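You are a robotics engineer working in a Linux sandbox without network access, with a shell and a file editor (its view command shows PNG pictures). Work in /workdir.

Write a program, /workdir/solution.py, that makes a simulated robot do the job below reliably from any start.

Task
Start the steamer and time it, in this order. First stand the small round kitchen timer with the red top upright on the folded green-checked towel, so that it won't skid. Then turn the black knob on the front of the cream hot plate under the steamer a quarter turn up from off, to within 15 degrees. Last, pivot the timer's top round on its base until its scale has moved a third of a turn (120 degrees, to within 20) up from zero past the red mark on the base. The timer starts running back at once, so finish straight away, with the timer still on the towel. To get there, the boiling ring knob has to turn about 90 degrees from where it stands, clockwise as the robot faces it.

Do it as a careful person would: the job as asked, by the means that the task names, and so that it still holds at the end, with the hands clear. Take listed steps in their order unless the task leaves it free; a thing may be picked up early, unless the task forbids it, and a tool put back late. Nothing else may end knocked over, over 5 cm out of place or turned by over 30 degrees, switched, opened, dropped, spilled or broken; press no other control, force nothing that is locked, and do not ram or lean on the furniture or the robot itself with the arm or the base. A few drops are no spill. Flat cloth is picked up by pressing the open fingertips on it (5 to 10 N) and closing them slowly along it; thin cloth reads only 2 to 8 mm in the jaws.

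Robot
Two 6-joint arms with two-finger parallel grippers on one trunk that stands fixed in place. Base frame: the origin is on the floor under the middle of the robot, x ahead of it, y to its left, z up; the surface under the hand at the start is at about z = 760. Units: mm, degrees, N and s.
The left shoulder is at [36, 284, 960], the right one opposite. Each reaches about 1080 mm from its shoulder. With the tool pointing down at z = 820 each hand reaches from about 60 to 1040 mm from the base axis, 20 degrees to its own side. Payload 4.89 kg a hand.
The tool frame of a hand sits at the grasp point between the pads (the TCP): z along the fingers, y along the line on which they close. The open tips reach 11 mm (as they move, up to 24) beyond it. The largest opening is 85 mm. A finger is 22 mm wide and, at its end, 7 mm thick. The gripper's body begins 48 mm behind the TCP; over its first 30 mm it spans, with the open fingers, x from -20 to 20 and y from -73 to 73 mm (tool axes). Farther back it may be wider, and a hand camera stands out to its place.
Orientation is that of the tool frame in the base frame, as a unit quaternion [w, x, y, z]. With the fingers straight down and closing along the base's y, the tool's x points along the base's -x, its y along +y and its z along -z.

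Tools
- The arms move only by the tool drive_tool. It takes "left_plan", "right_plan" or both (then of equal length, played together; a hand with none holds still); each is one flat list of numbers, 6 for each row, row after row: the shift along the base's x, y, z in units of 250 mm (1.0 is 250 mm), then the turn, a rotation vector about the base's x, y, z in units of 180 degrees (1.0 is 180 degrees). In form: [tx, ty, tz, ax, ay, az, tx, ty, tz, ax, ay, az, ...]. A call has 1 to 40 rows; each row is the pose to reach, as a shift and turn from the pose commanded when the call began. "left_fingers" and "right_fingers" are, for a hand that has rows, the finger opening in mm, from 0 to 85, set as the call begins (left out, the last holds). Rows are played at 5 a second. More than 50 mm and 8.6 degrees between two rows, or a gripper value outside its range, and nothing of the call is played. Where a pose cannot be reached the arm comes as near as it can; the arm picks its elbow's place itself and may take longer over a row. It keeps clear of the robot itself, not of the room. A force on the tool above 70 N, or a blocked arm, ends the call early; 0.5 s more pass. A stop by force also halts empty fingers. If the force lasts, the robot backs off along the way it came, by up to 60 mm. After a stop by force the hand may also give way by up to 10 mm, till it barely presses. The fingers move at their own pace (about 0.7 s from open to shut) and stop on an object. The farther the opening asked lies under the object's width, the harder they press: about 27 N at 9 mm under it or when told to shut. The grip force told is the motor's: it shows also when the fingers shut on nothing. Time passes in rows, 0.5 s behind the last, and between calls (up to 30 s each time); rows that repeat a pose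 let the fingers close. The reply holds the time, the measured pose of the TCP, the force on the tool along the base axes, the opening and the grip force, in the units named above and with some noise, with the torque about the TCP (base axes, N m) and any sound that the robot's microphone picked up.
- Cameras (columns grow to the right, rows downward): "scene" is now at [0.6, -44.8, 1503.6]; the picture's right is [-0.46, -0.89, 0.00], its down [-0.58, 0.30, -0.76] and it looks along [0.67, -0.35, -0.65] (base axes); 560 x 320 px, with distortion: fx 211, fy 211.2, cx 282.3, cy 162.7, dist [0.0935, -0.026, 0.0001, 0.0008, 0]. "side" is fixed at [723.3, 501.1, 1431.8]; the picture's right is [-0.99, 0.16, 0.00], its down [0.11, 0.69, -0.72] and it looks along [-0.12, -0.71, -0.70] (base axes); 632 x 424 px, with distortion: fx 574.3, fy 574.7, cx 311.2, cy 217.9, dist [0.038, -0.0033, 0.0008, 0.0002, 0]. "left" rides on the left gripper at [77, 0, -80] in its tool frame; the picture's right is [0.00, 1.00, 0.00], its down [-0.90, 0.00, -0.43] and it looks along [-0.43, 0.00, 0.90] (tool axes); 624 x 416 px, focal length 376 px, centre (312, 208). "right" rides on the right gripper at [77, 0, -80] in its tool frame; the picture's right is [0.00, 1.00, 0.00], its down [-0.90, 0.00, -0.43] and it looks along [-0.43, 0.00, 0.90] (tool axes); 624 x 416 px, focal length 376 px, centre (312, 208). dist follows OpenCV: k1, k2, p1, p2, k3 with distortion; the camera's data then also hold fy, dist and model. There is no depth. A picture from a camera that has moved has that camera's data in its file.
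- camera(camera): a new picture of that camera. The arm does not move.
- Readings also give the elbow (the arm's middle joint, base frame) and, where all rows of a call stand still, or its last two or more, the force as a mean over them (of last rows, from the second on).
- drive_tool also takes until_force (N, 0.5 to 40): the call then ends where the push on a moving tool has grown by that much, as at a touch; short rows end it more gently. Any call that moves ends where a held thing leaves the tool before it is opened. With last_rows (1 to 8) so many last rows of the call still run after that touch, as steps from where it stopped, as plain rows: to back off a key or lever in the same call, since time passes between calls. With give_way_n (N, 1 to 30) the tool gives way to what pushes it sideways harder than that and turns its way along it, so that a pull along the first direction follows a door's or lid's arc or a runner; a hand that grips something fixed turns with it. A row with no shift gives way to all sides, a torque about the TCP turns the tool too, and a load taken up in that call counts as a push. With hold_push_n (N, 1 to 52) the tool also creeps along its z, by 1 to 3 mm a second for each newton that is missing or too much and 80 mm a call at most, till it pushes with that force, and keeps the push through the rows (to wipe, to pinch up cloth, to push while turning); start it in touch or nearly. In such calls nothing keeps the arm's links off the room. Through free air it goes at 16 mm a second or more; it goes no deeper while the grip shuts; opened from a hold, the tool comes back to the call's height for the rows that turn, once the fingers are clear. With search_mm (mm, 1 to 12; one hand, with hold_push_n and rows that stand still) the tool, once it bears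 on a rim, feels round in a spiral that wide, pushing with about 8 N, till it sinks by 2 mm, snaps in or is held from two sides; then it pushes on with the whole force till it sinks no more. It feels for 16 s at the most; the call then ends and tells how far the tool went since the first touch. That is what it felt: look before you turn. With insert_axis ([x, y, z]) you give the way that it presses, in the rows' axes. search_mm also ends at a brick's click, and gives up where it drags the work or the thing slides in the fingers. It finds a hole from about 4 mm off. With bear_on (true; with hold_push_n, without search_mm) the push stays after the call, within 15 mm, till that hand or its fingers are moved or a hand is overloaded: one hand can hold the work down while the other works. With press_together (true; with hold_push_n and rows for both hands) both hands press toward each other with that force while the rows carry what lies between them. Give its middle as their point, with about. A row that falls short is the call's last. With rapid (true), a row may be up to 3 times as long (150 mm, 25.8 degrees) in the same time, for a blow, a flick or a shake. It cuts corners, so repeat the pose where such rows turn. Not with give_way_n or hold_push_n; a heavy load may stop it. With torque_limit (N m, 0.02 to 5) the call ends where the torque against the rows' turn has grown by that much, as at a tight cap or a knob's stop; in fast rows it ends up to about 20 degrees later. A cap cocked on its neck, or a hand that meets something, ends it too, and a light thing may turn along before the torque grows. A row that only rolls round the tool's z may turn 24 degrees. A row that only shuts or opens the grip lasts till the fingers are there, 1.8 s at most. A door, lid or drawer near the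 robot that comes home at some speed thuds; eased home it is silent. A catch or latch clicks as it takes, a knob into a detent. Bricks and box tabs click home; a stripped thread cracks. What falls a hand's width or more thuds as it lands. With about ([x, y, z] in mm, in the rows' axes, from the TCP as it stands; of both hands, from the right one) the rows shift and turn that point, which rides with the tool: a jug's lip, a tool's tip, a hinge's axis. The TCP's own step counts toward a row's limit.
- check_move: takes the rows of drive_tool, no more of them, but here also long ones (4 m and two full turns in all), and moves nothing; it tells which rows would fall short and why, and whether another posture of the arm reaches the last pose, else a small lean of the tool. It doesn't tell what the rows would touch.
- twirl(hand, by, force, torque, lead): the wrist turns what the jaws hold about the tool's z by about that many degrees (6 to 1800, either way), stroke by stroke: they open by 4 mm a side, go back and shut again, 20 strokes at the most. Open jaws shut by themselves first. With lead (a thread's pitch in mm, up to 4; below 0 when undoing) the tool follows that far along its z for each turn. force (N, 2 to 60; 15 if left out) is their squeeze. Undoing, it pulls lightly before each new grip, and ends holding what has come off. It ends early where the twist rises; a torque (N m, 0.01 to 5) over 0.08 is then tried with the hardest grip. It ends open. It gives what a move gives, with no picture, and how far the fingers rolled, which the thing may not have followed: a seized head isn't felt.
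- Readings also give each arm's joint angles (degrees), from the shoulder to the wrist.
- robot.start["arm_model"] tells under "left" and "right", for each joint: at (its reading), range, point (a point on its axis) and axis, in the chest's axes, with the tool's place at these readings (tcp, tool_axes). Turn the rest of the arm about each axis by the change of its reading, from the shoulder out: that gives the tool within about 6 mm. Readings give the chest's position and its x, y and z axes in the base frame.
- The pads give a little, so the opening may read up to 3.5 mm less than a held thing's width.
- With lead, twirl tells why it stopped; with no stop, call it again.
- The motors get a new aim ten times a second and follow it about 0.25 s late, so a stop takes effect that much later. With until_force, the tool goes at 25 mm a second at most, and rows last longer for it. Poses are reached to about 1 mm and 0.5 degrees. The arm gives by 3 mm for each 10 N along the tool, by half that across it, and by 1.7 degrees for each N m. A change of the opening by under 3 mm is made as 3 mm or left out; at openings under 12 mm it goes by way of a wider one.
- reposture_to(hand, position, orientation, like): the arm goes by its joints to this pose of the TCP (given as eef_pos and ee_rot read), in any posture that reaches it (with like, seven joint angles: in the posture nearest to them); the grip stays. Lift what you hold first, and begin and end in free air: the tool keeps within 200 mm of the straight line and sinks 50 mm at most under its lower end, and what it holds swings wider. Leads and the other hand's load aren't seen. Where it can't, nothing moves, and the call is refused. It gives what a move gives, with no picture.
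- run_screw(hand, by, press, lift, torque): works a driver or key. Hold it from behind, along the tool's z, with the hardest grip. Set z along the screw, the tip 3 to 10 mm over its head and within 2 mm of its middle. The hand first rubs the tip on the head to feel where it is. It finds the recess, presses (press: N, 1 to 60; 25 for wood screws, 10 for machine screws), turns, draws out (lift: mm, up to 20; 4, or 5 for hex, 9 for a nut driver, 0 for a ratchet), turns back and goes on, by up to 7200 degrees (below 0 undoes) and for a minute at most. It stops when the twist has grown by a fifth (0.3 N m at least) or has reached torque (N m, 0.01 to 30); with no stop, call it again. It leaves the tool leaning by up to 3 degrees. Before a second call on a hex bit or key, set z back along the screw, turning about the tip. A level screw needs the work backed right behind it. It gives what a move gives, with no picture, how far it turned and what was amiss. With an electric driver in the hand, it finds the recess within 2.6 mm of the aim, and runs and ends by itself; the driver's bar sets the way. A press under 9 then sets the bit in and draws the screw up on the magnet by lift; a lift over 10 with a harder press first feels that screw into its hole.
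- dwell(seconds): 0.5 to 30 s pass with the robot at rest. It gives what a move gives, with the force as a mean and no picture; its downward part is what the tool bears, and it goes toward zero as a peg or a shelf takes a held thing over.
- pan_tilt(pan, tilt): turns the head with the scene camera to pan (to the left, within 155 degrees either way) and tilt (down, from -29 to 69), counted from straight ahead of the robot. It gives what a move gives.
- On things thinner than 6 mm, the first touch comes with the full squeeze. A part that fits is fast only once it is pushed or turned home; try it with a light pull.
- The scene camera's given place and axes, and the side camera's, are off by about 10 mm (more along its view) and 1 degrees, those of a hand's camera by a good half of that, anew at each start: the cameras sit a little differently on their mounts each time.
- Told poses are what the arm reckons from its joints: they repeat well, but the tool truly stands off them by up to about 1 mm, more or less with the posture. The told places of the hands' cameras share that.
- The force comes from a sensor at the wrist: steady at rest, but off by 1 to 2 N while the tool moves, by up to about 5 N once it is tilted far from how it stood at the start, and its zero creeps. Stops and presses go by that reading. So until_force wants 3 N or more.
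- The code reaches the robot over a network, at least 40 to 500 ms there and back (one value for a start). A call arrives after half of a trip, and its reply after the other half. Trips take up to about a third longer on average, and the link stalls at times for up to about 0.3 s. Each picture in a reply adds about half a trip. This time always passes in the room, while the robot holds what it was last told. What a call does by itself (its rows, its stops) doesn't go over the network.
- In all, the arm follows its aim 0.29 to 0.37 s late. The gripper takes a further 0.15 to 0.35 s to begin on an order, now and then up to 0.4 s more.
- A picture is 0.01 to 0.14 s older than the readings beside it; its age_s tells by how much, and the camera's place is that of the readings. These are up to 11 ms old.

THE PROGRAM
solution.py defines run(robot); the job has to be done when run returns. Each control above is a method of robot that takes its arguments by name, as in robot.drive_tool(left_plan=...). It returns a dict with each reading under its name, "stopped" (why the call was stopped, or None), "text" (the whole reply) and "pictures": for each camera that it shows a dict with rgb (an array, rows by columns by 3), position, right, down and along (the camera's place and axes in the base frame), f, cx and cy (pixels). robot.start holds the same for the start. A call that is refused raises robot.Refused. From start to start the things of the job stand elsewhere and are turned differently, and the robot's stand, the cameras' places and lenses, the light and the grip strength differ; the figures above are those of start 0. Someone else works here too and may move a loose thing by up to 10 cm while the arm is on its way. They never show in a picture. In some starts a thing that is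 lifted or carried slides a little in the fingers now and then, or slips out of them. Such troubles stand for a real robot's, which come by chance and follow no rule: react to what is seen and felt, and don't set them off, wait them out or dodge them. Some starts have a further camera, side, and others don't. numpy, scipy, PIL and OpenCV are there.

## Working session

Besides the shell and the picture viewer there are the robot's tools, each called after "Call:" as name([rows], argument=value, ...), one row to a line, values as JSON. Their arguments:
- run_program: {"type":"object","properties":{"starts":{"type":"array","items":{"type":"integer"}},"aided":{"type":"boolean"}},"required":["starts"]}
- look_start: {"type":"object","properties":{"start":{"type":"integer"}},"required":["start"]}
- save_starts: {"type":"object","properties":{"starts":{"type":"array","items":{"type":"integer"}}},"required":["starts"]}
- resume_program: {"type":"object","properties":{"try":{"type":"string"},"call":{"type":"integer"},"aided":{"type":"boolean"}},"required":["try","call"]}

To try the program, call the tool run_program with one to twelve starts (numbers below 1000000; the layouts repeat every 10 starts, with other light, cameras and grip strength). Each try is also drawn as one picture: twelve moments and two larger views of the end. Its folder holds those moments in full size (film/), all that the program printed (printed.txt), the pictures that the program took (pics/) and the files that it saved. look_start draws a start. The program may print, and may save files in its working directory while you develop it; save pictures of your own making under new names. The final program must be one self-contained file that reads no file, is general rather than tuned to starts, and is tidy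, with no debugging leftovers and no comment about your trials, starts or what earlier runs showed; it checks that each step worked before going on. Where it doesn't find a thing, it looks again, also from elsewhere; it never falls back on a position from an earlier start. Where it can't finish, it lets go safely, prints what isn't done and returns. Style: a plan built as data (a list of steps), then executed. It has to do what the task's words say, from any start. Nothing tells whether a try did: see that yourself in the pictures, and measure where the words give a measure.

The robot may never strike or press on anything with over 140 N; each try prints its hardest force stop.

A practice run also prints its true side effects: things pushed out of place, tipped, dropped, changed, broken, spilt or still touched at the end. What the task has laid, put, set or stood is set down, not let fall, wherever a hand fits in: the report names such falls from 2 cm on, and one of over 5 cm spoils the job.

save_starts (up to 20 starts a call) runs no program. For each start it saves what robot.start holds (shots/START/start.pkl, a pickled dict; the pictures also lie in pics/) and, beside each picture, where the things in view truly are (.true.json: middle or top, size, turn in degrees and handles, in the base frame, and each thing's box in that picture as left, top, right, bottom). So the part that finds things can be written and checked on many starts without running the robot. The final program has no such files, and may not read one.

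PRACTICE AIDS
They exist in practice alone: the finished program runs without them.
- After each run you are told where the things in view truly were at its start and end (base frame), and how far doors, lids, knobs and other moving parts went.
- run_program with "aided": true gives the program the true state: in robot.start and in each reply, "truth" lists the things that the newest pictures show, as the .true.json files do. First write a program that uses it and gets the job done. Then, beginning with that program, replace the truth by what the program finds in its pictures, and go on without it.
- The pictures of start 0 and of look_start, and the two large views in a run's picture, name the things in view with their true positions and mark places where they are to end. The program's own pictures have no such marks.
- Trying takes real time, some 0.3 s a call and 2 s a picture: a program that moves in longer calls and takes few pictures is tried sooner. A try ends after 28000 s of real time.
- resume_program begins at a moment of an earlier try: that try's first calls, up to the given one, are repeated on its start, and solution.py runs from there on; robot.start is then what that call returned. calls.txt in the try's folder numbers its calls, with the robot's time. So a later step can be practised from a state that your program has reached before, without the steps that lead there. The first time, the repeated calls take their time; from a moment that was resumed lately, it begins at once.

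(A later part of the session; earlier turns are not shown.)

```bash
def match_rectangle(votes, size, yaws, near=None):
    """Middle and yaw of the rectangle on the table grid with most votes inside and fewest round it."""
    reach = int(np.hypot(*size) / 2 / GRID_STEP) + 6
    cells = np.mgrid[-reach:reach + 1, -reach:reach + 1].transpose(1, 2, 0) * GRID_STEP
    pull = 0 if near is None else np.minimum(level_distance(TABLE_GRID, near), 150) * 0.15
    found = []
    for yaw in yaws:
        beyond = (np.abs(cells @ turn(Z, yaw)[:2, :2]) - np.array(size) / 2).max(-1)
        kernel = np.where(beyond <= 0, 1.0, -0.5 * (beyond <= 16))
        score = cv2.filter2D(np.nan_to_num(votes), -1, kernel, borderType=cv2.BORDER_CONSTANT) - pull
        found.append((score.max(), yaw, np.unravel_index(score.argmax(), score.shape)))
    _, yaw, cell = max(found)
    return Pose(TABLE_GRID[cell], turn(Z, yaw))


def find_towel(view, near=None):
    """Middle of the green-checked towel on the table, or None."""
    green, blue = (view.sample(tint, TABLE_GRID + TOWEL_FACE * Z) for tint in view.tints())
    votes = np.where(blue > 0.15, -1, np.clip((green - 0.045) / 0.025, -1, 1))
    square = match_rectangle(votes, (TOWEL_SIDE, TOWEL_SIDE), range(0, 90, 5), near)
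    inside = np.abs(square.to_local(TABLE_GRID)).max(-1) < TOWEL_SIDE / 2 - 6
    seen = inside & np.isfinite(votes)
    if seen.sum() < 0.25 * inside.sum() or votes[seen].mean() < 0.7:
        return None
    checked = np.ptp(np.percentile(green[seen], (10, 95))) > 0.07
    return square.position if checked else None


def find_plate(view):
    """Frame of the hot plate at the knob's root, from its dark green front panel, or None."""
    points = TABLE_GRID + (KNOB_HEIGHT + (PANEL_BOTTOM + PANEL_TOP) / 2) * Z
    green, blue, dark = (view.sample(cv2.blur(image, (3, 3)), points) for image in
                         (*view.tints(), view.bright / np.percentile(view.bright, 70)))
    votes = np.where((dark > 0.6) | (np.abs(blue) > 0.3), -1, np.clip((green - 0.04) / 0.03, -1, 1))
    rough = match_rectangle(votes, (44, 2 * PANEL_HALF_WIDTH), range(-45, 46, 3))
    half, low, high = PANEL_HALF_WIDTH, PANEL_BOTTOM, PANEL_TOP
    edges = edge_points([edge for side in (-1, 1) for edge in (
        ((1, side * 30, high), (1, side * (half - 5), high), Z, 14),
        ((1, side * 45, low), (1, side * (half - 5), low), -Z, 12),
        ((1, side * half, low + 5), (1, side * half, high - 5), side * Y, 14))])

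    def frame(values):
        return Pose(values[:3], turn(Z, values[3]))

    guess = np.r_[rough.position + KNOB_HEIGHT * Z, azimuth(rough.axes[:, 0])]
    values, share = fit_edges(view.bright, lambda local, trial: view.project(frame(trial).to_world(local)),
                              edges, guess, guess, np.array([30, 30, 5, 10]), (9, 5, 3, 2))
    return frame(values) if share > 0.7 else None


def read_knob(view, plate):
    """Angle of the knob's white pointer, clockwise from off, or None if it isn't in its place."""
    inner, outer = POINTER_SPAN
    line = [(0, 0, r) for r in np.linspace(inner + 0.7, outer - 0.7, 8)]
    rest = [(0, y, r) for _, _, r in line for y in (-2.8, 2.8)] + [(0, 0, r) for r in range(-10, 3, 3)]
    angles = np.arange(-30, 190, 1.5)
    shifts = np.array(list(product([-BAR_FRONT], *[np.arange(-4, 4.1, 0.5)] * 2)))
    local = np.array([np.array(line + rest) @ turn(X, angle).T for angle in angles])
    points = plate.to_world(local[:, None] + shifts[:, None]).reshape(len(angles), -1, 3)
    values = view.sample(view.rgb.min(axis=2), points).reshape(len(angles), len(shifts), -1)
    white, black = values[..., :len(line)], values[..., len(line):]
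    contrast = np.nan_to_num(white.mean(-1) - white.std(-1) - black.mean(-1) - black.std(-1))
    best = np.unravel_index(contrast.argmax(), contrast.shape)
    return angles[best[0]] if contrast[best] > 0.4 * black[best].mean() + 8 else None


RING = compass(np.arange(0, 360, 7.5))
DOME = np.vstack([radius * RING + height * Z for radius, height in DOME_RINGS])


def timer_hull(foot, margin=4.0):
    return foot + np.vstack([(TIMER_RADIUS + margin) * RING + height * Z for height in (0, TIMER_HEIGHT)])


def red_outlines(view):
    """For each red blob: how far it extends in each direction of RING, and where that is visible."""
    red, green, blue = cv2.resize(view.rgb + 8, None, fx=2, fy=2).transpose(2, 0, 1)
    mask = (red > 1.6 * np.maximum(green, blue)).astype(np.uint8)
    size = 2 * int(view.focal[0] / 90) + 1
    mask = cv2.morphologyEx(mask, cv2.MORPH_OPEN, cv2.getStructuringElement(cv2.MORPH_ELLIPSE, (size, size)))
    cut = cv2.dilate(view.hidden, np.ones((5, 5), np.uint8), borderType=cv2.BORDER_CONSTANT, borderValue=1)
    for contour in cv2.findContours(mask, cv2.RETR_EXTERNAL, cv2.CHAIN_APPROX_NONE)[0]:
        if cv2.contourArea(contour) > 60:
            pixels = contour[:, 0] / 2 - 0.25
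            extents = pixels @ RING[:, :2].T
            column, row = (contour[extents.argmax(0), 0] // 2).T
            yield pixels.mean(0), extents.max(0), cut[row, column] == 0


def find_timer(view, plate, level=TABLE + TOWEL_THICKNESS / 2):
    """Foot of the upright timer, from the outline of its red top, or None."""
    found = []
    for middle, extents, visible in red_outlines(view):
        guess = at_height(view.hit(middle, level + 57), level)
        if visible.mean() < 0.25 or guess[0] > TABLE_GRID[-1, 0, 0]:
            continue
        radius = TIMER_RADIUS * view.focal[0] / view.camera.to_local(guess + 57 * Z)[2]

        def misses(foot):
            return ((view.project(foot + DOME) @ RING[:, :2].T).max(0) - extents)[visible]

        foot = least_squares(lambda trial: np.r_[misses(trial), (trial[2] - level) / 5], guess,
                             loss="soft_l1").x
        miss = np.sqrt(np.mean(misses(foot) ** 2)) / (0.9 + 0.025 * radius)
        if miss < 1 and abs(foot[2] - level) < 28 and steamer_distance(timer_hull(foot, -15), plate).min() > 0:
            found.append((miss, tuple(foot)))
    return np.array(min(found)[1]) if found else None


def read_scale(view, foot):
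    """Azimuths of the red mark on the timer's base (None if out of sight) and of a numeral."""
    facing = azimuth(view.camera.position - foot)
    angles = facing + np.arange(-48, 48.1, 0.5)

    def unrolled(image, heights):
        points = foot + TIMER_RADIUS * compass(angles) + np.linspace(*heights, 7)[:, None, None] * Z
        return view.sample(image, points)

    def smooth(values, degrees):
        return np.convolve(np.nan_to_num(values), unit(np.ones(2 * degrees + 1)) ** 2, "same")

    red = np.median(unrolled(np.log((view.rgb[..., 0] + 8) / (view.rgb[..., 1] + 8)), MARK_HEIGHTS), axis=0)
    red = smooth(red - np.median(np.nan_to_num(red)), 2)
    mark = angles[red.argmax()] if red.max() > 0.25 and 6 < red.argmax() < len(red) - 7 else None
    band = unrolled(view.bright, NUMERAL_HEIGHTS).mean(axis=0)
    paper = cv2.morphologyEx(np.nan_to_num(band)[None], cv2.MORPH_CLOSE, np.ones((1, 45), np.uint8))[0]
    ink = np.nan_to_num(1 - band / np.maximum(paper, 1))
    darkest = angles[np.where(np.abs(angles - facing) <= 34, smooth(ink, 17), 0).argmax()]
    weights = ink * (np.abs(angles - darkest) < 13) + 1e-9
    return mark, np.average(angles, weights=weights)


def find_clutter(view):
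    """Table points at which the picture shows the edge of something."""
    level = np.log(cv2.GaussianBlur(view.bright, (0, 0), 1.0) + 20)
    slope = np.hypot(*np.gradient(level))
    return TABLE_GRID[view.sample(cv2.dilate(slope, np.ones((3, 3), np.uint8)), TABLE_GRID) > 0.06]


# ---------------------------------------------------------------- the robot

class Hand:
    """One arm with its gripper and its camera."""

    def __init__(self, job, name):
        self.job, self.name = job, name
        self.side = 1 if name == "left" else -1
        self.base = np.add(job.state["chest position"], job.state["arm_model"][name]["point"][0])
        self.mount_error = np.zeros(6)

    def reading(self, what):
        return self.job.state[f"{self.name}_{what}"]

    @property
    def pose(self):
        return Pose(np.array(self.reading("eef_pos"), float),
                    Rotation.from_quat(np.roll(self.reading("ee_rot"), -1)).as_matrix())

    @property
    def flipped(self):
        """Whether the wrist is turned over, so that it rides above fingers that point forward."""
        return self.reading("joint angles")[5] < 0

    @property
    def roll(self):
        """How far the wrist has turned a hand that points down, anticlockwise from above."""
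        return self.side * self.reading("joint angles")[6]

    def holds(self, width):
        return abs(self.reading("width") - width) < 7 and self.reading("gripper_force") > 4

    def bearing(self, point):
        """Azimuth of the arm's plane when its wrist is over this point."""
        offset = np.arcsin(min(ARM_OFFSET / level_distance(point, self.base), 1))
        return azimuth(point - self.base) + self.side * np.degrees(offset)

    def spheres(self, pose, flipped, opening):
        """Middles and radii of spheres that cover hand and wrist, or None if out of reach."""
        wrist = pose.back(TOOL_LENGTH).position
        right = compass(self.bearing(wrist) - 90)
        link = unit(np.cross(right, pose.axes[:, 2])) * (1 if flipped else -1)
        joint, outward = wrist + WRIST_LINK * link, -self.side * right
        if not 220 < np.linalg.norm(joint + ARM_OFFSET * outward - self.base) < ARM_LENGTH - 12:
            return None
        knuckles = [(0, side * (30 + opening * 0.3), -55, 20) for side in (-1, 1)]
        hand = np.vstack([HAND_SPHERES, knuckles])
        arm = [wrist + link * d for d in (60, 125)] + [joint + outward * d for d in (60, 110, 155)]
        return np.vstack([pose.to_world(hand[:, :3]), arm]), np.r_[hand[:, 3], [42] * len(arm)]

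    def drive(self, poses, step=45.0, **options):
        """Move through the poses in straight lines; False if a guard ended the move early."""
        path = between(self.pose, poses, step)
        path.append(path[-1])
        for first in range(0, len(path), 40):
            start = self.pose
            rows = [np.r_[(pose.position - start.position) / 250,
                          Rotation.from_matrix(pose.axes @ start.axes.T).as_rotvec() / np.pi]
                    for pose in path[first:first + 40]]
            if self.play(rows, **options):
                return False
        return True

    def play(self, rows, **options):
        plan = {f"{self.name}_plan": np.ravel(rows).astype(float).tolist()}
        return self.job.call("drive_tool", **plan, **options)["stopped"]

    def move(self, *poses, step=45.0):
        """Move through free air."""
        if not self.drive(poses, step) or np.linalg.norm(self.pose.position - poses[-1].position) > 8:
            raise Trouble(f"the {self.name} hand was held up on its way")

    def spin(self, degrees, step=20.0, **options):
        """Roll a hand that points down, anticlockwise from above."""
        count = int(abs(degrees) / step) + 1
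        parts = np.minimum(np.arange(1, count + 2), count) / count
        axis = -self.pose.axes[:, 2] if self.pose.axes[2, 2] > -0.999 else Z
        return not self.play([np.r_[0, 0, 0, axis * degrees * part / 180] for part in parts], **options)

    def fingers(self, opening):
        self.play([np.zeros(6)], **{f"{self.name}_fingers": opening})

    def let_go(self, opening=OPEN):
        for _ in range(3):
            if self.reading("width") > opening - 3:
                return
            self.fingers(opening)
        raise Trouble(f"the {self.name} fingers do not open")

    def look(self):
        picture = self.job.call("camera", camera=self.name)["pictures"][self.name]
        told = View(picture).camera
        axes = told.axes @ CAMERA_AXES.T
        tool, mount = Pose(told.position - axes @ CAMERA_PLACE, axes), mounted_camera(self.mount_error)
        view = View(picture, Pose(tool.to_world(mount.position), axes @ mount.axes))
        inner = self.reading("width") / 2 - 1
        tip = 25 - 13 * (inner / 42) ** 2
        for side in (-1, 1):
            pad = product((-12, 12), (side * inner, side * (inner + 15)), (tip, -40))
            knuckle = product((-20, 20), (side * inner, side * 75), (tip - 36, -55))
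            view.hide(tool.to_world(list(pad)))
            view.hide(tool.to_world(list(knuckle)))
        return view

    def parking(self, flipped):
        if flipped:
            return Pose(np.array([600.0, self.side * 500, TABLE + 290]), tool_level(0, 20))
        return Pose(np.array([480.0, self.side * 500, TABLE + 290]), tool_down())

    def set_wrist(self, flipped):
        """At the parking place, turn the wrist over or back."""
        if flipped != self.flipped:
            goal = self.parking(flipped)
            like = [-25, 0, 0, 110, 0, -90, 0] if flipped else [-25, -10, 0, 115, 105, 90, -25]
            quaternion = np.roll(Rotation.from_matrix(goal.axes).as_quat(), 1)
            self.job.call("reposture_to", hand=self.name, position=goal.position.tolist(),
                          orientation=quaternion.tolist(), like=like)
        if flipped != self.flipped:
            raise Trouble(f"the {self.name} wrist did not turn over")


class Job:
    """What is known of the things, and the actions and checks that the plan is made of."""

    def __init__(self, robot):
        self.robot, self.state = robot, dict(robot.start)
        self.left, self.right = self.hands = Hand(self, "left"), Hand(self, "right")
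        self.worker = self.left
        self.plate = self.timer = self.towel = None
        self.clutter = np.empty((0, 3))
        self.knob_angle = None
        self.dial = None                # last reading: angle, azimuth of the mark, time

    def call(self, control, **arguments):
        reply = getattr(self.robot, control)(**arguments)
        self.state.update(reply)
        return reply

    # ---- getting about

    def room(self, hand, poses, flipped=False, opening=OPEN, timer=None):
        """Least clearance of hand and wrist from the table, the steamer and a standing timer."""
        spheres = [hand.spheres(pose, flipped, opening) for pose in poses]
        if any(each is None for each in spheres):
            return -np.inf
        middles, radii = (np.concatenate(part) for part in zip(*spheres))
        distances = [middles[:, 2] - TABLE]
        if self.plate is not None:
            distances.append(steamer_distance(middles, self.plate))
        if timer is not None:
            distances.append(cylinder_distance(middles, timer, TIMER_RADIUS, TIMER_HEIGHT - 3))
        return (np.min(distances, axis=0) - radii).min()

    def travel(self, hand, goal, carrying=False):
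        """Go to goal by the shortest of a fan of routes that keeps clear of things."""
        start = hand.pose
        halfway = between(start, [goal], 20)
        halfway = halfway[(len(halfway) - 1) // 2]
        aside = compass(azimuth(goal.position - start.position) + 90)
        routes = []
        for bend in (0, -50, 50, -100, 100, -170, 170):
            route = [halfway.shifted(bend * aside), goal]
            path = between(start, route, 25)
            room = self.room(hand, path, hand.flipped)
            points = np.array([pose.position for pose in path])
            if self.plate is not None:
                room = min(room, steamer_distance(points, self.plate).min() - 40)
            under = level_distance(self.clutter[:, None], points).min(1) < 42 if carrying else []
            routes.append((abs(bend) + 10 * max(25 - room, 0) + 2 * np.sum(under), room, bend, route))
        _, room, _, route = min(routes)
        if room < 0:
            raise Trouble(f"the {hand.name} hand has no free way")
        if carrying:
            return route
        hand.move(*route, step=40)

    def park(self, hand):
        goal = hand.parking(hand.flipped)
        if np.linalg.norm(hand.pose.position - goal.position) > 10:
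            if hand.pose.position[2] < TABLE + 170:
                hand.move(hand.pose.back(60).shifted(60 * Z))
            if abs(hand.roll) > 100 and not hand.flipped:
                hand.spin(-hand.roll)
            self.travel(hand, goal)

    def engage(self, hand, flipped=False):
        """Get the other hand out of the way and this one's wrist into the wanted posture."""
        self.park(self.right if hand is self.left else self.left)
        if hand.flipped != flipped:
            self.park(hand)
            hand.set_wrist(flipped)

    def back_off(self):
        """Set down what is held, let go and withdraw both hands."""
        for hand in self.hands:
            if hand.pose.position[2] > TABLE + 170:
                continue
            if hand.flipped:
                hand.let_go(30)
            elif hand.holds(2 * TIMER_RADIUS):
                if hand.reading("wrist_force")[2] < 2:
                    hand.drive([hand.pose.shifted(-70 * Z)], until_force=4)
                hand.let_go()
            hand.drive([hand.pose.back(50)], step=15)
        for hand in self.hands:
            if hand.pose.position[2] < TABLE + 170:
                hand.move(hand.pose.back(40).shifted(80 * Z))
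            if abs(hand.roll) > 100 and not hand.flipped:
                hand.spin(-hand.roll)
            hand.let_go()

    # ---- choosing grips

    def grips(self, hand, point, tilt, backs):
        """(cost, pose) of each way to bring the TCP to point with this tilt, from so far back."""
        for yaw in range(-90, 91, 15):
            pose = Pose(point, tool_down(hand.bearing(point) + yaw, tilt))
            room = self.room(hand, [pose.back(distance) for distance in backs])
            if room > 5:
                yield abs(yaw) / 60 + abs(tilt) / 12 + max(35 - room, 0) / 4, pose

    def best_grip(self, point, backs, extra=lambda hand, tilt, pose: 0):
        """Engage the hand that gets to point best, and return its pose there and its tilt."""
        options = [(cost + 6 * (hand is not self.worker) + extra(hand, tilt, pose), hand, tilt, pose)
                   for hand in self.hands for tilt in (0, 15, 30, 45)
                   for cost, pose in self.grips(hand, point, tilt, backs)]
        options = [option for option in options if option[0] < np.inf]
        if not options:
            raise Trouble("neither hand can get there")
        _, self.worker, tilt, pose = min(options, key=lambda option: option[0])
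        self.engage(self.worker)
        return pose, tilt

    def knob_grip(self, slant, bar_angle):
        axes = self.plate.axes @ tool_level(*slant, bar_angle)
        return Pose(self.plate.to_world(-BAR_MIDDLE * X), axes).back(20)

    def best_slant(self, timer):
        """Cost, clearance and (yaw, dip) of the best way to reach the knob past the timer."""
        options = []
        for slant in product((0, 10, 20, -10, -20), (18, 22, 26)):
            poses = [self.knob_grip(slant, angle).back(distance)
                     for angle, distance in product((0, 45, 90), (0, 25, 50))]
            room = self.room(self.right, poses, True, 30, timer)
            options.append((np.hypot(*slant) / 3 + max(25 - room, 0), room, slant))
        return min(options)

    def spot_on_towel(self):
        """The towel's middle, or a spot near it if the timer would bar the way to the knob."""
        middle = at_height(self.towel, TABLE + TOWEL_THICKNESS)
        if self.best_slant(middle)[1] > 15:
            return middle
        spots = [middle] + [middle + radius * way for radius in (15, 30) for way in RING[::6]]
        return min(spots, key=lambda spot: self.best_slant(spot)[0] + 0.3 * level_distance(spot, middle))

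    # ---- looking

    def calibrate(self, hand):
        """Fit the camera's mounting to the fingers, seen against more and more backgrounds."""
        pictures = self.robot.start["pictures"]
        brightest = View(pictures[hand.name]).bright if hand.name in pictures else 0
        home = hand.parking(False)
        self.engage(hand)
        for shift in ((0, 0, 0), (-40, -120, -40), (-90, -220, 0), (0, -300, -60)):
            self.travel(hand, home.shifted(np.array(shift) * (1, hand.side, 1)))
            view = hand.look()
            brightest = np.maximum(brightest, view.bright)
            hand.mount_error, share = fit_camera_mount(view, brightest, hand.reading("width"))
            if share > 0.85:
                return
        raise Trouble(f"the {hand.name} camera does not show the fingers clearly")

    def leads(self, last, finder):
        """Places worth a close look: where a thing last was, where the head sees it, all over."""
        if last is not None:
            yield last
        for hand in self.hands:
            self.park(hand)
        for pan in (0, 25, -25):
            pictures = self.call("pan_tilt", pan=pan, tilt=44).get("pictures") or {}
            if "scene" not in pictures:
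                pictures = self.call("camera", camera="scene")["pictures"]
            spot = finder(View(pictures["scene"]))
            if spot is not None:
                yield spot
        for x, y in product((560, 760, 960), (100, 350, -150, -400)):
            yield np.array([x, y, TABLE])

    def search(self, name, last, finder):
        """Hover over lead after lead till the hand camera shows the thing near its middle."""
        for spot in self.leads(last, finder):
            for _ in range(3):
                try:
                    pose, _ = self.best_grip(at_height(spot, TABLE + CARRY_GRIP), [200])
                except Trouble:
                    break
                self.travel(self.worker, pose.back(200))
                view = self.worker.look()
                aimed, spot = spot, finder(view)
                if spot is None:
                    break
                if level_distance(spot, aimed) < 60:
                    return spot, view
        raise Trouble(f"the {name} is nowhere to be seen")

    def locate_towel(self):
        last, self.towel = self.towel, None
        self.towel, _ = self.search("towel", last, find_towel)

    def locate_timer(self):
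        """Measure the timer from above, with the towel and the clutter round it."""
        last, self.timer = self.timer, None
        self.timer, view = self.search("timer", last, lambda view: find_timer(view, self.plate))
        view.hide(timer_hull(self.timer))
        self.clutter = find_clutter(view)
        self.clutter = self.clutter[level_distance(self.clutter, self.towel) > 0.75 * TOWEL_SIDE]
        return view

    def timer_in_fingers(self, height):
        """The timer's foot if the hand camera shows it between the fingers, and the view."""
        view = self.worker.look()
        expected = self.worker.pose.position - height * Z
        foot = find_timer(view, self.plate, expected[2])
        return (foot if foot is not None and level_distance(foot, expected) < 20 else None), view

    def straddle_timer(self, axes, height):
        """Bring the open fingers down round the timer, looking again just before and after."""
        hand = self.worker
        for _ in range(3):
            hover = Pose(self.timer + (CARRY_GRIP + 5) * Z, axes).back(80)
            hand.move(hover)
            foot = find_timer(hand.look(), self.plate, self.timer[2])
            if foot is None or level_distance(foot, self.timer) > 15:
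                self.timer = self.timer if foot is None else foot
                raise Trouble("the timer is no longer where it was")
            settled, self.timer = np.linalg.norm(foot - self.timer) < 4, foot
            if settled:
                break
        grip = Pose(self.timer + height * Z, axes)
        if not hand.drive([grip.back(110 - height), grip], step=20, until_force=5):
            raise Trouble("the fingers met something beside the timer")
        foot, view = self.timer_in_fingers(height)
        if foot is None or level_distance(foot, self.timer) > 6:
            raise Trouble("the timer is not between the fingers")
        return view

    # ---- step: look round

    def survey(self):
        for hand in self.hands:
            hand.let_go()
            self.calibrate(hand)
        self.engage(self.right, flipped=True)
        for y, yaw in ((-250, 0), (-200, 25), (-400, -10), (0, 10)):
            self.travel(self.right, Pose(np.array([600.0, y, TABLE + 250]), tool_level(yaw, 12)))
            self.plate = find_plate(self.right.look())
            if self.plate is not None:
                return

    def plate_is_found(self):
        return self.plate is not None

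    # ---- step: the timer onto the towel

    def stand_timer(self):
        self.locate_towel()
        self.locate_timer()
        goal = self.spot_on_towel() + CARRY_GRIP * Z
        landing = {(hand, tilt): min((cost for cost, _ in self.grips(hand, goal, tilt, (0, 90))), default=np.inf)
                   for hand in self.hands for tilt in (0, 15, 30, 45)}

        def extra(hand, tilt, pose):
            across = np.abs((self.clutter - self.timer) @ pose.axes[:, 1])
            along = np.abs((self.clutter - self.timer) @ np.cross(pose.axes[:, 1], Z))
            return landing[hand, tilt] + np.sum((across < 95) & (along < 20)) / 10

        grip, tilt = self.best_grip(self.timer + CARRY_GRIP * Z, (0, 90, 200), extra)
        hand = self.worker
        self.travel(hand, grip.back(130))
        self.straddle_timer(grip.axes, CARRY_GRIP)
        hand.fingers(0)
        if not hand.holds(2 * TIMER_RADIUS):
            raise Trouble("the fingers did not close on the timer")
        self.carry_to_towel(tilt)
        self.set_timer_down()

    def carry_to_towel(self, tilt):
        """Carry the timer low, watching that it stays in the fingers and the towel in its place."""
        hand = self.worker
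        level, hang = max(self.timer[2], TABLE + CARRY_LIFT), CARRY_GRIP
        route = [Pose(at_height(hand.pose.position, level + hang), hand.pose.axes)]
        for _ in range(12):
            arrived = hand.drive(route, step=20)
            self.timer = hand.pose.position - hang * Z
            foot, view = self.timer_in_fingers(hang)
            if foot is None or not hand.holds(2 * TIMER_RADIUS):
                raise Trouble("the timer slipped out of the fingers")
            if not arrived:
                raise Trouble("the timer met something on its way")
            self.timer, hang = foot, hand.pose.position[2] - foot[2]
            spot = self.spot_on_towel()
            if level_distance(foot, spot) < 8:
                view.hide(timer_hull(foot))
                towel = find_towel(view, self.towel)
                if towel is not None and level_distance(towel, self.towel) < 15:
                    return
                self.towel = towel if towel is not None else self.towel_from_head()
                spot = self.spot_on_towel()
            goal = at_height(spot + hand.pose.position - foot, level + hang)
            landings = list(self.grips(hand, goal, tilt, (-20, 0, 90)))
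            if not landings:
                raise Trouble("the hand cannot get to the towel")
            route = self.travel(hand, min(landings, key=lambda landing: landing[0])[1], carrying=True)
            if foot[2] < level - 4:
                route = [hand.pose.shifted((level - foot[2]) * Z)]
            elif level_distance(foot, spot) > 170:
                route = route[:1]
        raise Trouble("the towel could not be found under the timer")

    def towel_from_head(self):
        towel = find_towel(View(self.call("camera", camera="scene")["pictures"]["scene"]))
        if towel is None:
            raise Trouble("the towel is no longer where it was")
        return towel

    def set_timer_down(self):
        hand = self.worker
        drop = self.timer[2] - TABLE + 6
        hand.drive([hand.pose.shifted(-drop * Z)], until_force=4)
        if hand.holds(2 * TIMER_RADIUS):
            hand.let_go()
        hand.move(hand.pose.back(75), step=25)
        hand.let_go()

    def timer_is_on_towel(self):
        view = self.locate_timer()
        towel = find_towel(view, self.towel)
        if towel is None:
            return False
        self.towel = towel
        return (level_distance(self.timer, towel) < TOWEL_SIDE / 2 - TIMER_RADIUS - 4
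                and abs(self.timer[2] - TABLE - TOWEL_THICKNESS) < 9)

    # ---- step: the knob

    def measure_plate(self):
        """Measure the hot plate afresh, from a place above and before its knob."""
        for offset in ((-150, 0, 105), (-200, -40, 130), (-240, 40, 170)):
            self.travel(self.right, Pose(self.plate.to_world(offset), self.plate.axes @ tool_level(0, 15)))
            plate = find_plate(self.right.look())
            if plate is not None:
                near, self.plate = level_distance(plate.position, self.plate.position) < 25, plate
                if near:
                    return
        raise Trouble("the hot plate's panel could not be measured")

    def turn_knob(self):
        hand = self.right
        self.engage(hand, flipped=True)
        self.measure_plate()
        _, room, slant = self.best_slant(self.timer)
        if room < 3:
            raise Trouble("there is no room to reach the knob")
        before = self.knob_grip(slant, 0).back(45)
        hand.fingers(30)
        hand.move(before.shifted(60 * Z), before, step=25)
        for _ in range(4):
            self.knob_angle = read_knob(hand.look(), self.plate)
            if self.knob_angle is None or self.knob_is_set():
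                break
            self.twist_knob(slant, self.knob_angle)
            self.knob_angle = None
            hand.move(before, step=25)
        hand.move(before.shifted(90 * Z), step=30)
        hand.let_go()

    def twist_knob(self, slant, angle):
        """Take the knob by its bar, roll it from angle to the goal, let go and draw back."""
        hand = self.right
        grip = self.knob_grip(slant, angle)
        hand.move(grip.back(45), step=25)
        if not hand.drive([grip], step=10, until_force=5):
            if (grip.position - hand.pose.position) @ grip.axes[:, 2] > 5:
                raise Trouble("the fingers met something before the knob")
            hand.move(hand.pose.back(3))
        hand.fingers(BAR_THICKNESS - 1)
        if not hand.holds(BAR_THICKNESS + 3):
            raise Trouble("the fingers did not close on the knob")
        held = hand.pose.position
        hand.drive([Pose(held, self.knob_grip(slant, step).axes)
                    for step in np.linspace(angle, KNOB_GOAL, 16)[1:]], torque_limit=1.5)
        hand.let_go(30)
        hand.move(hand.pose.back(45), step=15)

    def knob_is_set(self):
        return self.knob_angle is not None and abs(self.knob_angle - KNOB_GOAL) < 8

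    # ---- step: the dial

    def wind_timer(self):
        self.park(self.right)
        if not self.timer_is_on_towel():
            self.stand_timer()
            if not self.timer_is_on_towel():
                raise Trouble("the timer is not on the towel")
        grip, _ = self.best_grip(self.timer + DIAL_GRIP * Z, (0, 90), lambda hand, tilt, pose: np.inf if tilt else 0)
        hand = self.worker
        self.travel(hand, grip.back(110))
        view = self.straddle_timer(grip.axes, DIAL_GRIP)
        rolls = self.free_rolls(hand)
        for stroke in range(5):
            self.read_dial(view, rolls)
            if self.dial_is_set(6):
                break
            view = self.twist_dial(rolls, press=8 + 4 * stroke)
        hand.let_go()
        hand.move(hand.pose.back(130))

    def free_rolls(self, hand):
        """The least and the greatest roll to which the hand can spin where it is."""
        limits = []
        for way in (-1, 1):
            roll = hand.roll
            while way * roll < ROLL_LIMIT and self.room(
                    hand, [Pose(hand.pose.position, turn(Z, roll + 5 * way - hand.roll) @ hand.pose.axes)]) > 10:
                roll += 5 * way
            limits.append(roll)
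        return np.clip(limits, -ROLL_LIMIT, ROLL_LIMIT)

    def read_dial(self, view, rolls):
        """Read the scale at the red mark, spinning the open hand round till the mark shows."""
        hand = self.worker
        tries = sorted(np.linspace(*rolls, 6), key=lambda roll: (roll > hand.roll, abs(roll - hand.roll)))
        if self.dial is not None:
            tries.insert(0, self.roll_facing(self.dial.mark, rolls))
        for roll in [None] + tries:
            if roll is not None:
                hand.let_go()
                hand.spin(roll - hand.roll)
                view = hand.look()
            foot = find_timer(view, self.plate, self.timer[2])
            if foot is None or level_distance(foot, hand.pose.position) > 7:
                raise Trouble("the timer is not between the fingers")
            mark, numeral = read_scale(view, foot)
            if mark is not None:
                expected = 0 if self.dial is None else self.dial_angle() + wrap(mark - self.dial.mark)
                angle = expected + wrap(mark - numeral - expected, 60)
                self.dial = Dial(angle, mark, self.state["t"])
                return
        raise Trouble("the red mark on the timer is not to be seen")

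    def roll_facing(self, mark, rolls):
        """The roll within rolls that brings the camera nearest to this azimuth."""
        now = azimuth(self.worker.pose.axes[:, 0]) - self.worker.roll
        return min(np.linspace(*rolls, 100), key=lambda roll: abs(wrap(now + roll - mark)))

    def twist_dial(self, rolls, press):
        """Turn the top towards the goal, pressing the base onto the towel; keep hold of it."""
        hand = self.worker
        low, high = rolls
        need = DIAL_GOAL + RUN_BACK * LEAVING_TIME - self.dial_angle()
        if not (hand.holds(2 * TIMER_RADIUS) and low <= hand.roll - need <= high):
            hand.let_go()
            start = np.clip(self.roll_facing(self.dial.mark, rolls) + need, low, high)
            hand.spin(start - hand.roll)
            hand.fingers(0)
            if not hand.holds(2 * TIMER_RADIUS):
                raise Trouble("the fingers did not close on the timer's top")
        angle, start = self.dial_angle(), hand.roll
        need = DIAL_GOAL + RUN_BACK * LEAVING_TIME - angle
        hand.play(np.zeros((4, 6)), hold_push_n=press)
        hand.spin(np.clip(start - need, low, high) - start, step=8, hold_push_n=press)
        self.dial = Dial(angle + start - hand.roll, self.dial.mark, self.state["t"])
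        return hand.look()

    def dial_angle(self):
        return max(self.dial.angle - RUN_BACK * (self.state["t"] - self.dial.time), 0)

    def dial_is_set(self, lead):
        return self.dial is not None and abs(self.dial_angle() - DIAL_GOAL - lead) < 9

    def timer_is_wound(self):
        view = self.worker.look()
        foot = find_timer(view, self.plate, self.timer[2])
        if foot is None:
            return False
        view.hide(timer_hull(foot))
        towel = find_towel(view, self.towel)
        on_towel = towel is not None and level_distance(foot, towel) < TOWEL_SIDE / 2 - TIMER_RADIUS + 5
        return on_towel and self.dial is not None and abs(self.dial_angle() - DIAL_GOAL) < 15


Dial = namedtuple("Dial", "angle mark time")
Step = namedtuple("Step", "aim action check tries")

PLAN = [
    Step("find the hot plate", Job.survey, Job.plate_is_found, 2),
    Step("stand the timer upright on the towel", Job.stand_timer, Job.timer_is_on_towel, 7),
    Step("turn the knob a quarter turn up from off", Job.turn_knob, Job.knob_is_set, 3),
    Step("wind the timer a third of a turn", Job.wind_timer, Job.timer_is_wound, 4),
]


def attempt(job, step):
    """Do a step and check it; after any trouble, let go and withdraw."""
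    try:
        step.action(job)
        if step.check(job):
            return True
        reason = "the check failed"
    except (Trouble, job.robot.Refused) as trouble:
        reason = trouble
    print(f"Trying to {step.aim}: {reason}.")
    try:
        job.back_off()
    except (Trouble, job.robot.Refused) as trouble:
        print(f"Backing off: {trouble}.")
    return False


def run(robot):
    job = Job(robot)
    for number, step in enumerate(PLAN):
        if not any(attempt(job, step) for _ in range(step.tries)):
            print("Not done: " + "; ".join(left.aim for left in PLAN[number:]) + ".")
            return
    print("The timer stands on the towel and runs, and the hot plate is on.")
E
cat > dev/trace.py <<'E'


# ======== development tracing (not part of the final program)
np.set_printoptions(precision=1, suppress=True, linewidth=200)
_J = {}
_call = Job.call
def _c(self, control, **a):
    r = _call(self, control, **a); _J['job'] = self; _J['n'] = _J.get('n', 0) + 1
    for t in r.get('truth') or []: _J[t['name']] = t
    if control == 'camera':
        import pickle
        _J['cam'] = a['camera']
        pickle.dump(dict(pic=dict(r['pictures'][a['camera']], rgb=None), err={h.name: h.mount_error for h in self.hands}, state={k: v for k, v in self.state.items() if k not in ('pictures', 'arm_model')},
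                         truth={k: v for k, v in _J.items() if isinstance(v, dict)}, plate=None if self.plate is None else tuple(self.plate)), open('c%03d.pkl' % _J['n'], 'wb'))
    if r.get('stopped'): _p('STOP', r['stopped'][:110])
    for l in r['text'].split('\n'):
        if any(w in l for w in ('sound', 'heard', 'thud', 'click', 'short')): _p('TEXT', l[:150])
    return r
Job.call = _c
def _p(*a):
    s = ' '.join(str(x) for x in a)
    open('trace.txt', 'a').write('[%d %.0fs] %s\n' % (_J['n'], _J['job'].state['t'], s))
def _wrap(name, show):
    f = globals()[name]
    def g(*a, **k):
        r = f(*a, **k); _p(name, _J.get('cam'), show(r, *a)); return r
    globals()[name] = g
def _d(r, n, key='centre', off=0):
    if r is None or n not in _J: return r
    return '%s err %s' % (r, r - np.array(_J[n][key]) + off)
_wrap('find_timer', lambda r, *a: '%s tilt %s' % (_d(r, 'kitchen timer', off=17 * Z), _J.get('kitchen timer', {}).get('tilt')))
_wrap('find_towel', lambda r, *a: _d(r, 'folded tea towel', off=8 * Z))
_wrap('find_plate', lambda r, *a: r and (_d(r.position, 'boiling ring knob', 'pivot'), round(float(azimuth(r.axes[:, 0])), 1)))
_wrap('read_knob', lambda r, *a: (r, _J.get('boiling ring knob', {}).get('now')))
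_wrap('fit_camera_mount', lambda r, *a: (r[0], round(float(r[1]), 2)))
_wrap('read_scale', lambda r, *a: ([None if v is None else round(float(wrap(v)), 1) for v in r], 'true mark', 'dial' in _J and wrap(_J['kitchen timer']['yaw'] - 90), 'dial', _J.get('dial', {}).get('now')))
def _m(cls, name, show):
    f = getattr(cls, name)
    def g(self, *a, **k):
        r = f(self, *a, **k); _p(name, show(self, r, *a)); return r
    setattr(cls, name, g)
_m(Job, 'read_dial', lambda s, r, *a: np.array(s.dial))
_m(Job, 'twist_dial', lambda s, r, *a: (np.array(s.dial), s.worker.reading('wrist_force'), s.worker.reading('eef_pos')))
_m(Job, 'twist_knob', lambda s, r, *a: a)
_m(Hand, 'fingers', lambda s, r, *a: (s.name, a, s.reading('width'), s.reading('gripper_force'), s.reading('wrist_force'), s.reading('eef_pos')))
_m(Job, 'best_grip', lambda s, r, *a: (s.worker.name, r[1], round(float(azimuth(-r[0].axes[:, 0])))))
E
cat main.py dev/trace.py > solution.py; python3 -c "import solution"
```

```text
(no output)
```

Call:
run_program(starts=[0,5], aided=true)

```text
start 0: the program ran to its end; ended at 250 s after 134 calls; force stops 0; side effects: none; picture: runs/009_start0/film.png
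truly, at the start (base frame, mm): kitchen timer middle [665.0, 81.0, 777.0], turned 26.0 degrees; folded tea towel middle [607.0, -107.0, 768.0], turned -96.0 degrees; boiling ring knob middle [870.0, -160.0, 805.0], turned to 0.0 degrees (shut 0.0, open 165.0); dial middle [665.0, 81.0, 808.0], turned to 0.0 degrees (shut 0.0, open 355.0); dish cloth middle [794.0, -429.0, 774.0], its own corners [[708.0, -464.0, 761.0], [808.0, -326.0, 762.0], [894.0, -397.0, 761.0], [718.0, -528.0, 762.0]], 33% lying open; cheese bowl middle [785.0, 348.0, 794.0], turned -50.0 degrees; teaspoon middle [785.0, 215.0, 767.0], turned 7.0 degrees; lower steamer tray middle [1060.0, -160.0, 1090.0], turned -90.0 degrees
truly, at the end (base frame, mm): kitchen timer middle [666.0, 81.0, 777.0], turned 26.0 degrees; folded tea towel middle [607.0, -107.0, 768.0], turned -96.0 degrees; boiling ring knob middle [870.0, -160.0, 805.0], turned to 0.0 degrees (shut 0.0, open 165.0); dial middle [666.0, 81.0, 808.0], turned to -0.0 degrees (shut 0.0, open 355.0); teaspoon middle [785.0, 215.0, 767.0], turned 7.0 degrees; cheese bowl middle [785.0, 348.0, 794.0], turned -50.0 degrees; dish cloth middle [794.0, -429.0, 774.0], its own corners [[708.0, -464.0, 761.0], [808.0, -326.0, 762.0], [894.0, -397.0, 761.0], [718.0, -528.0, 762.0]], 33% lying open
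truly, parts that move: boiling ring knob turns from 0 (shut) to 165 (open) degrees: 0 at the start, 0 to 0 on the way, 0 at the end; dial turns from 0 (shut) to 355 (open) degrees: 0 at the start, 0 to 0 on the way, -0 at the end
Trying to stand the timer upright on the towel: the timer slipped out of the fingers.
Trying to stand the timer upright on the towel: the timer slipped out of the fingers.
Trying to stand the timer upright on the towel: the timer slipped out of the fingers.
Trying to stand the timer upright on the towel: the timer slipped out of the fingers.
Trying to stand the timer upright on the towel: the timer slipped out of the fingers.
Trying to stand the timer upright on the towel: the timer slipped out of the fingers.
Trying to stand the timer upright on the towel: the timer slipped out of the fingers.
Not done: stand the timer upright on the towel; turn the knob a quarter turn up from off; wind the timer a third of a turn.

start 5: the program ran to its end; ended at 168 s after 93 calls; force stops 0; side effects: none; picture: runs/009_start5/film.png
truly, at the start (base frame, mm): kitchen timer middle [979.0, 148.0, 777.0], turned 180.0 degrees; folded tea towel middle [668.0, 60.0, 768.0], turned 69.0 degrees; boiling ring knob middle [970.0, -160.0, 805.0], turned to 0.0 degrees (shut 0.0, open 165.0); dial middle [979.0, 148.0, 808.0], turned to 0.0 degrees (shut 0.0, open 355.0); cheese bowl middle [885.0, 348.0, 794.0], turned -50.0 degrees; teaspoon middle [885.0, 215.0, 767.0], turned 7.0 degrees
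truly, at the end (base frame, mm): kitchen timer middle [979.0, 148.0, 777.0], turned 180.0 degrees; folded tea towel middle [668.0, 60.0, 768.0], turned 69.0 degrees; boiling ring knob middle [970.0, -160.0, 805.0], turned to 0.0 degrees (shut 0.0, open 165.0); dial middle [979.0, 148.0, 808.0], turned to 0.0 degrees (shut 0.0, open 355.0); teaspoon middle [885.0, 215.0, 767.0], turned 7.0 degrees; cheese bowl middle [885.0, 348.0, 794.0], turned -50.0 degrees; fully topped muffin tin middle [1052.0, 448.0, 776.0], turned 127.0 degrees; steamer pot middle [1160.0, -160.0, 961.0], turned -90.0 degrees; lower steamer tray middle [1160.0, -160.0, 1090.0], turned -90.0 degrees; boiling ring middle [1160.0, -160.0, 809.0], turned -90.0 degrees; dish cloth middle [894.0, -430.0, 774.0], its own corners [[808.0, -464.0, 761.0], [908.0, -326.0, 762.0], [994.0, -397.0, 761.0], [818.0, -528.0, 762.0]], 33% lying open; steamer lid middle [1160.0, -160.0, 1224.0], turned -90.0 degrees
truly, parts that move: boiling ring knob turns from 0 (shut) to 165 (open) degrees: 0 at the start, 0 to 0 on the way, 0 at the end; dial turns from 0 (shut) to 355 (open) degrees: 0 at the start, 0 to 0 on the way, 0 at the end
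Trying to stand the timer upright on the towel: the timer is not between the fingers.
Trying to stand the timer upright on the towel: the timer is not between the fingers.
Trying to stand the timer upright on the towel: the timer is not between the fingers.
Trying to stand the timer upright on the towel: the timer is not between the fingers.
Trying to stand the timer upright on the towel: the timer is not between the fingers.
Trying to stand the timer upright on the towel: the timer is not between the fingers.
Trying to stand the timer upright on the towel: the timer is not between the fingers.
Not done: stand the timer upright on the towel; turn the knob a quarter turn up from off; wind the timer a third of a turn.
```

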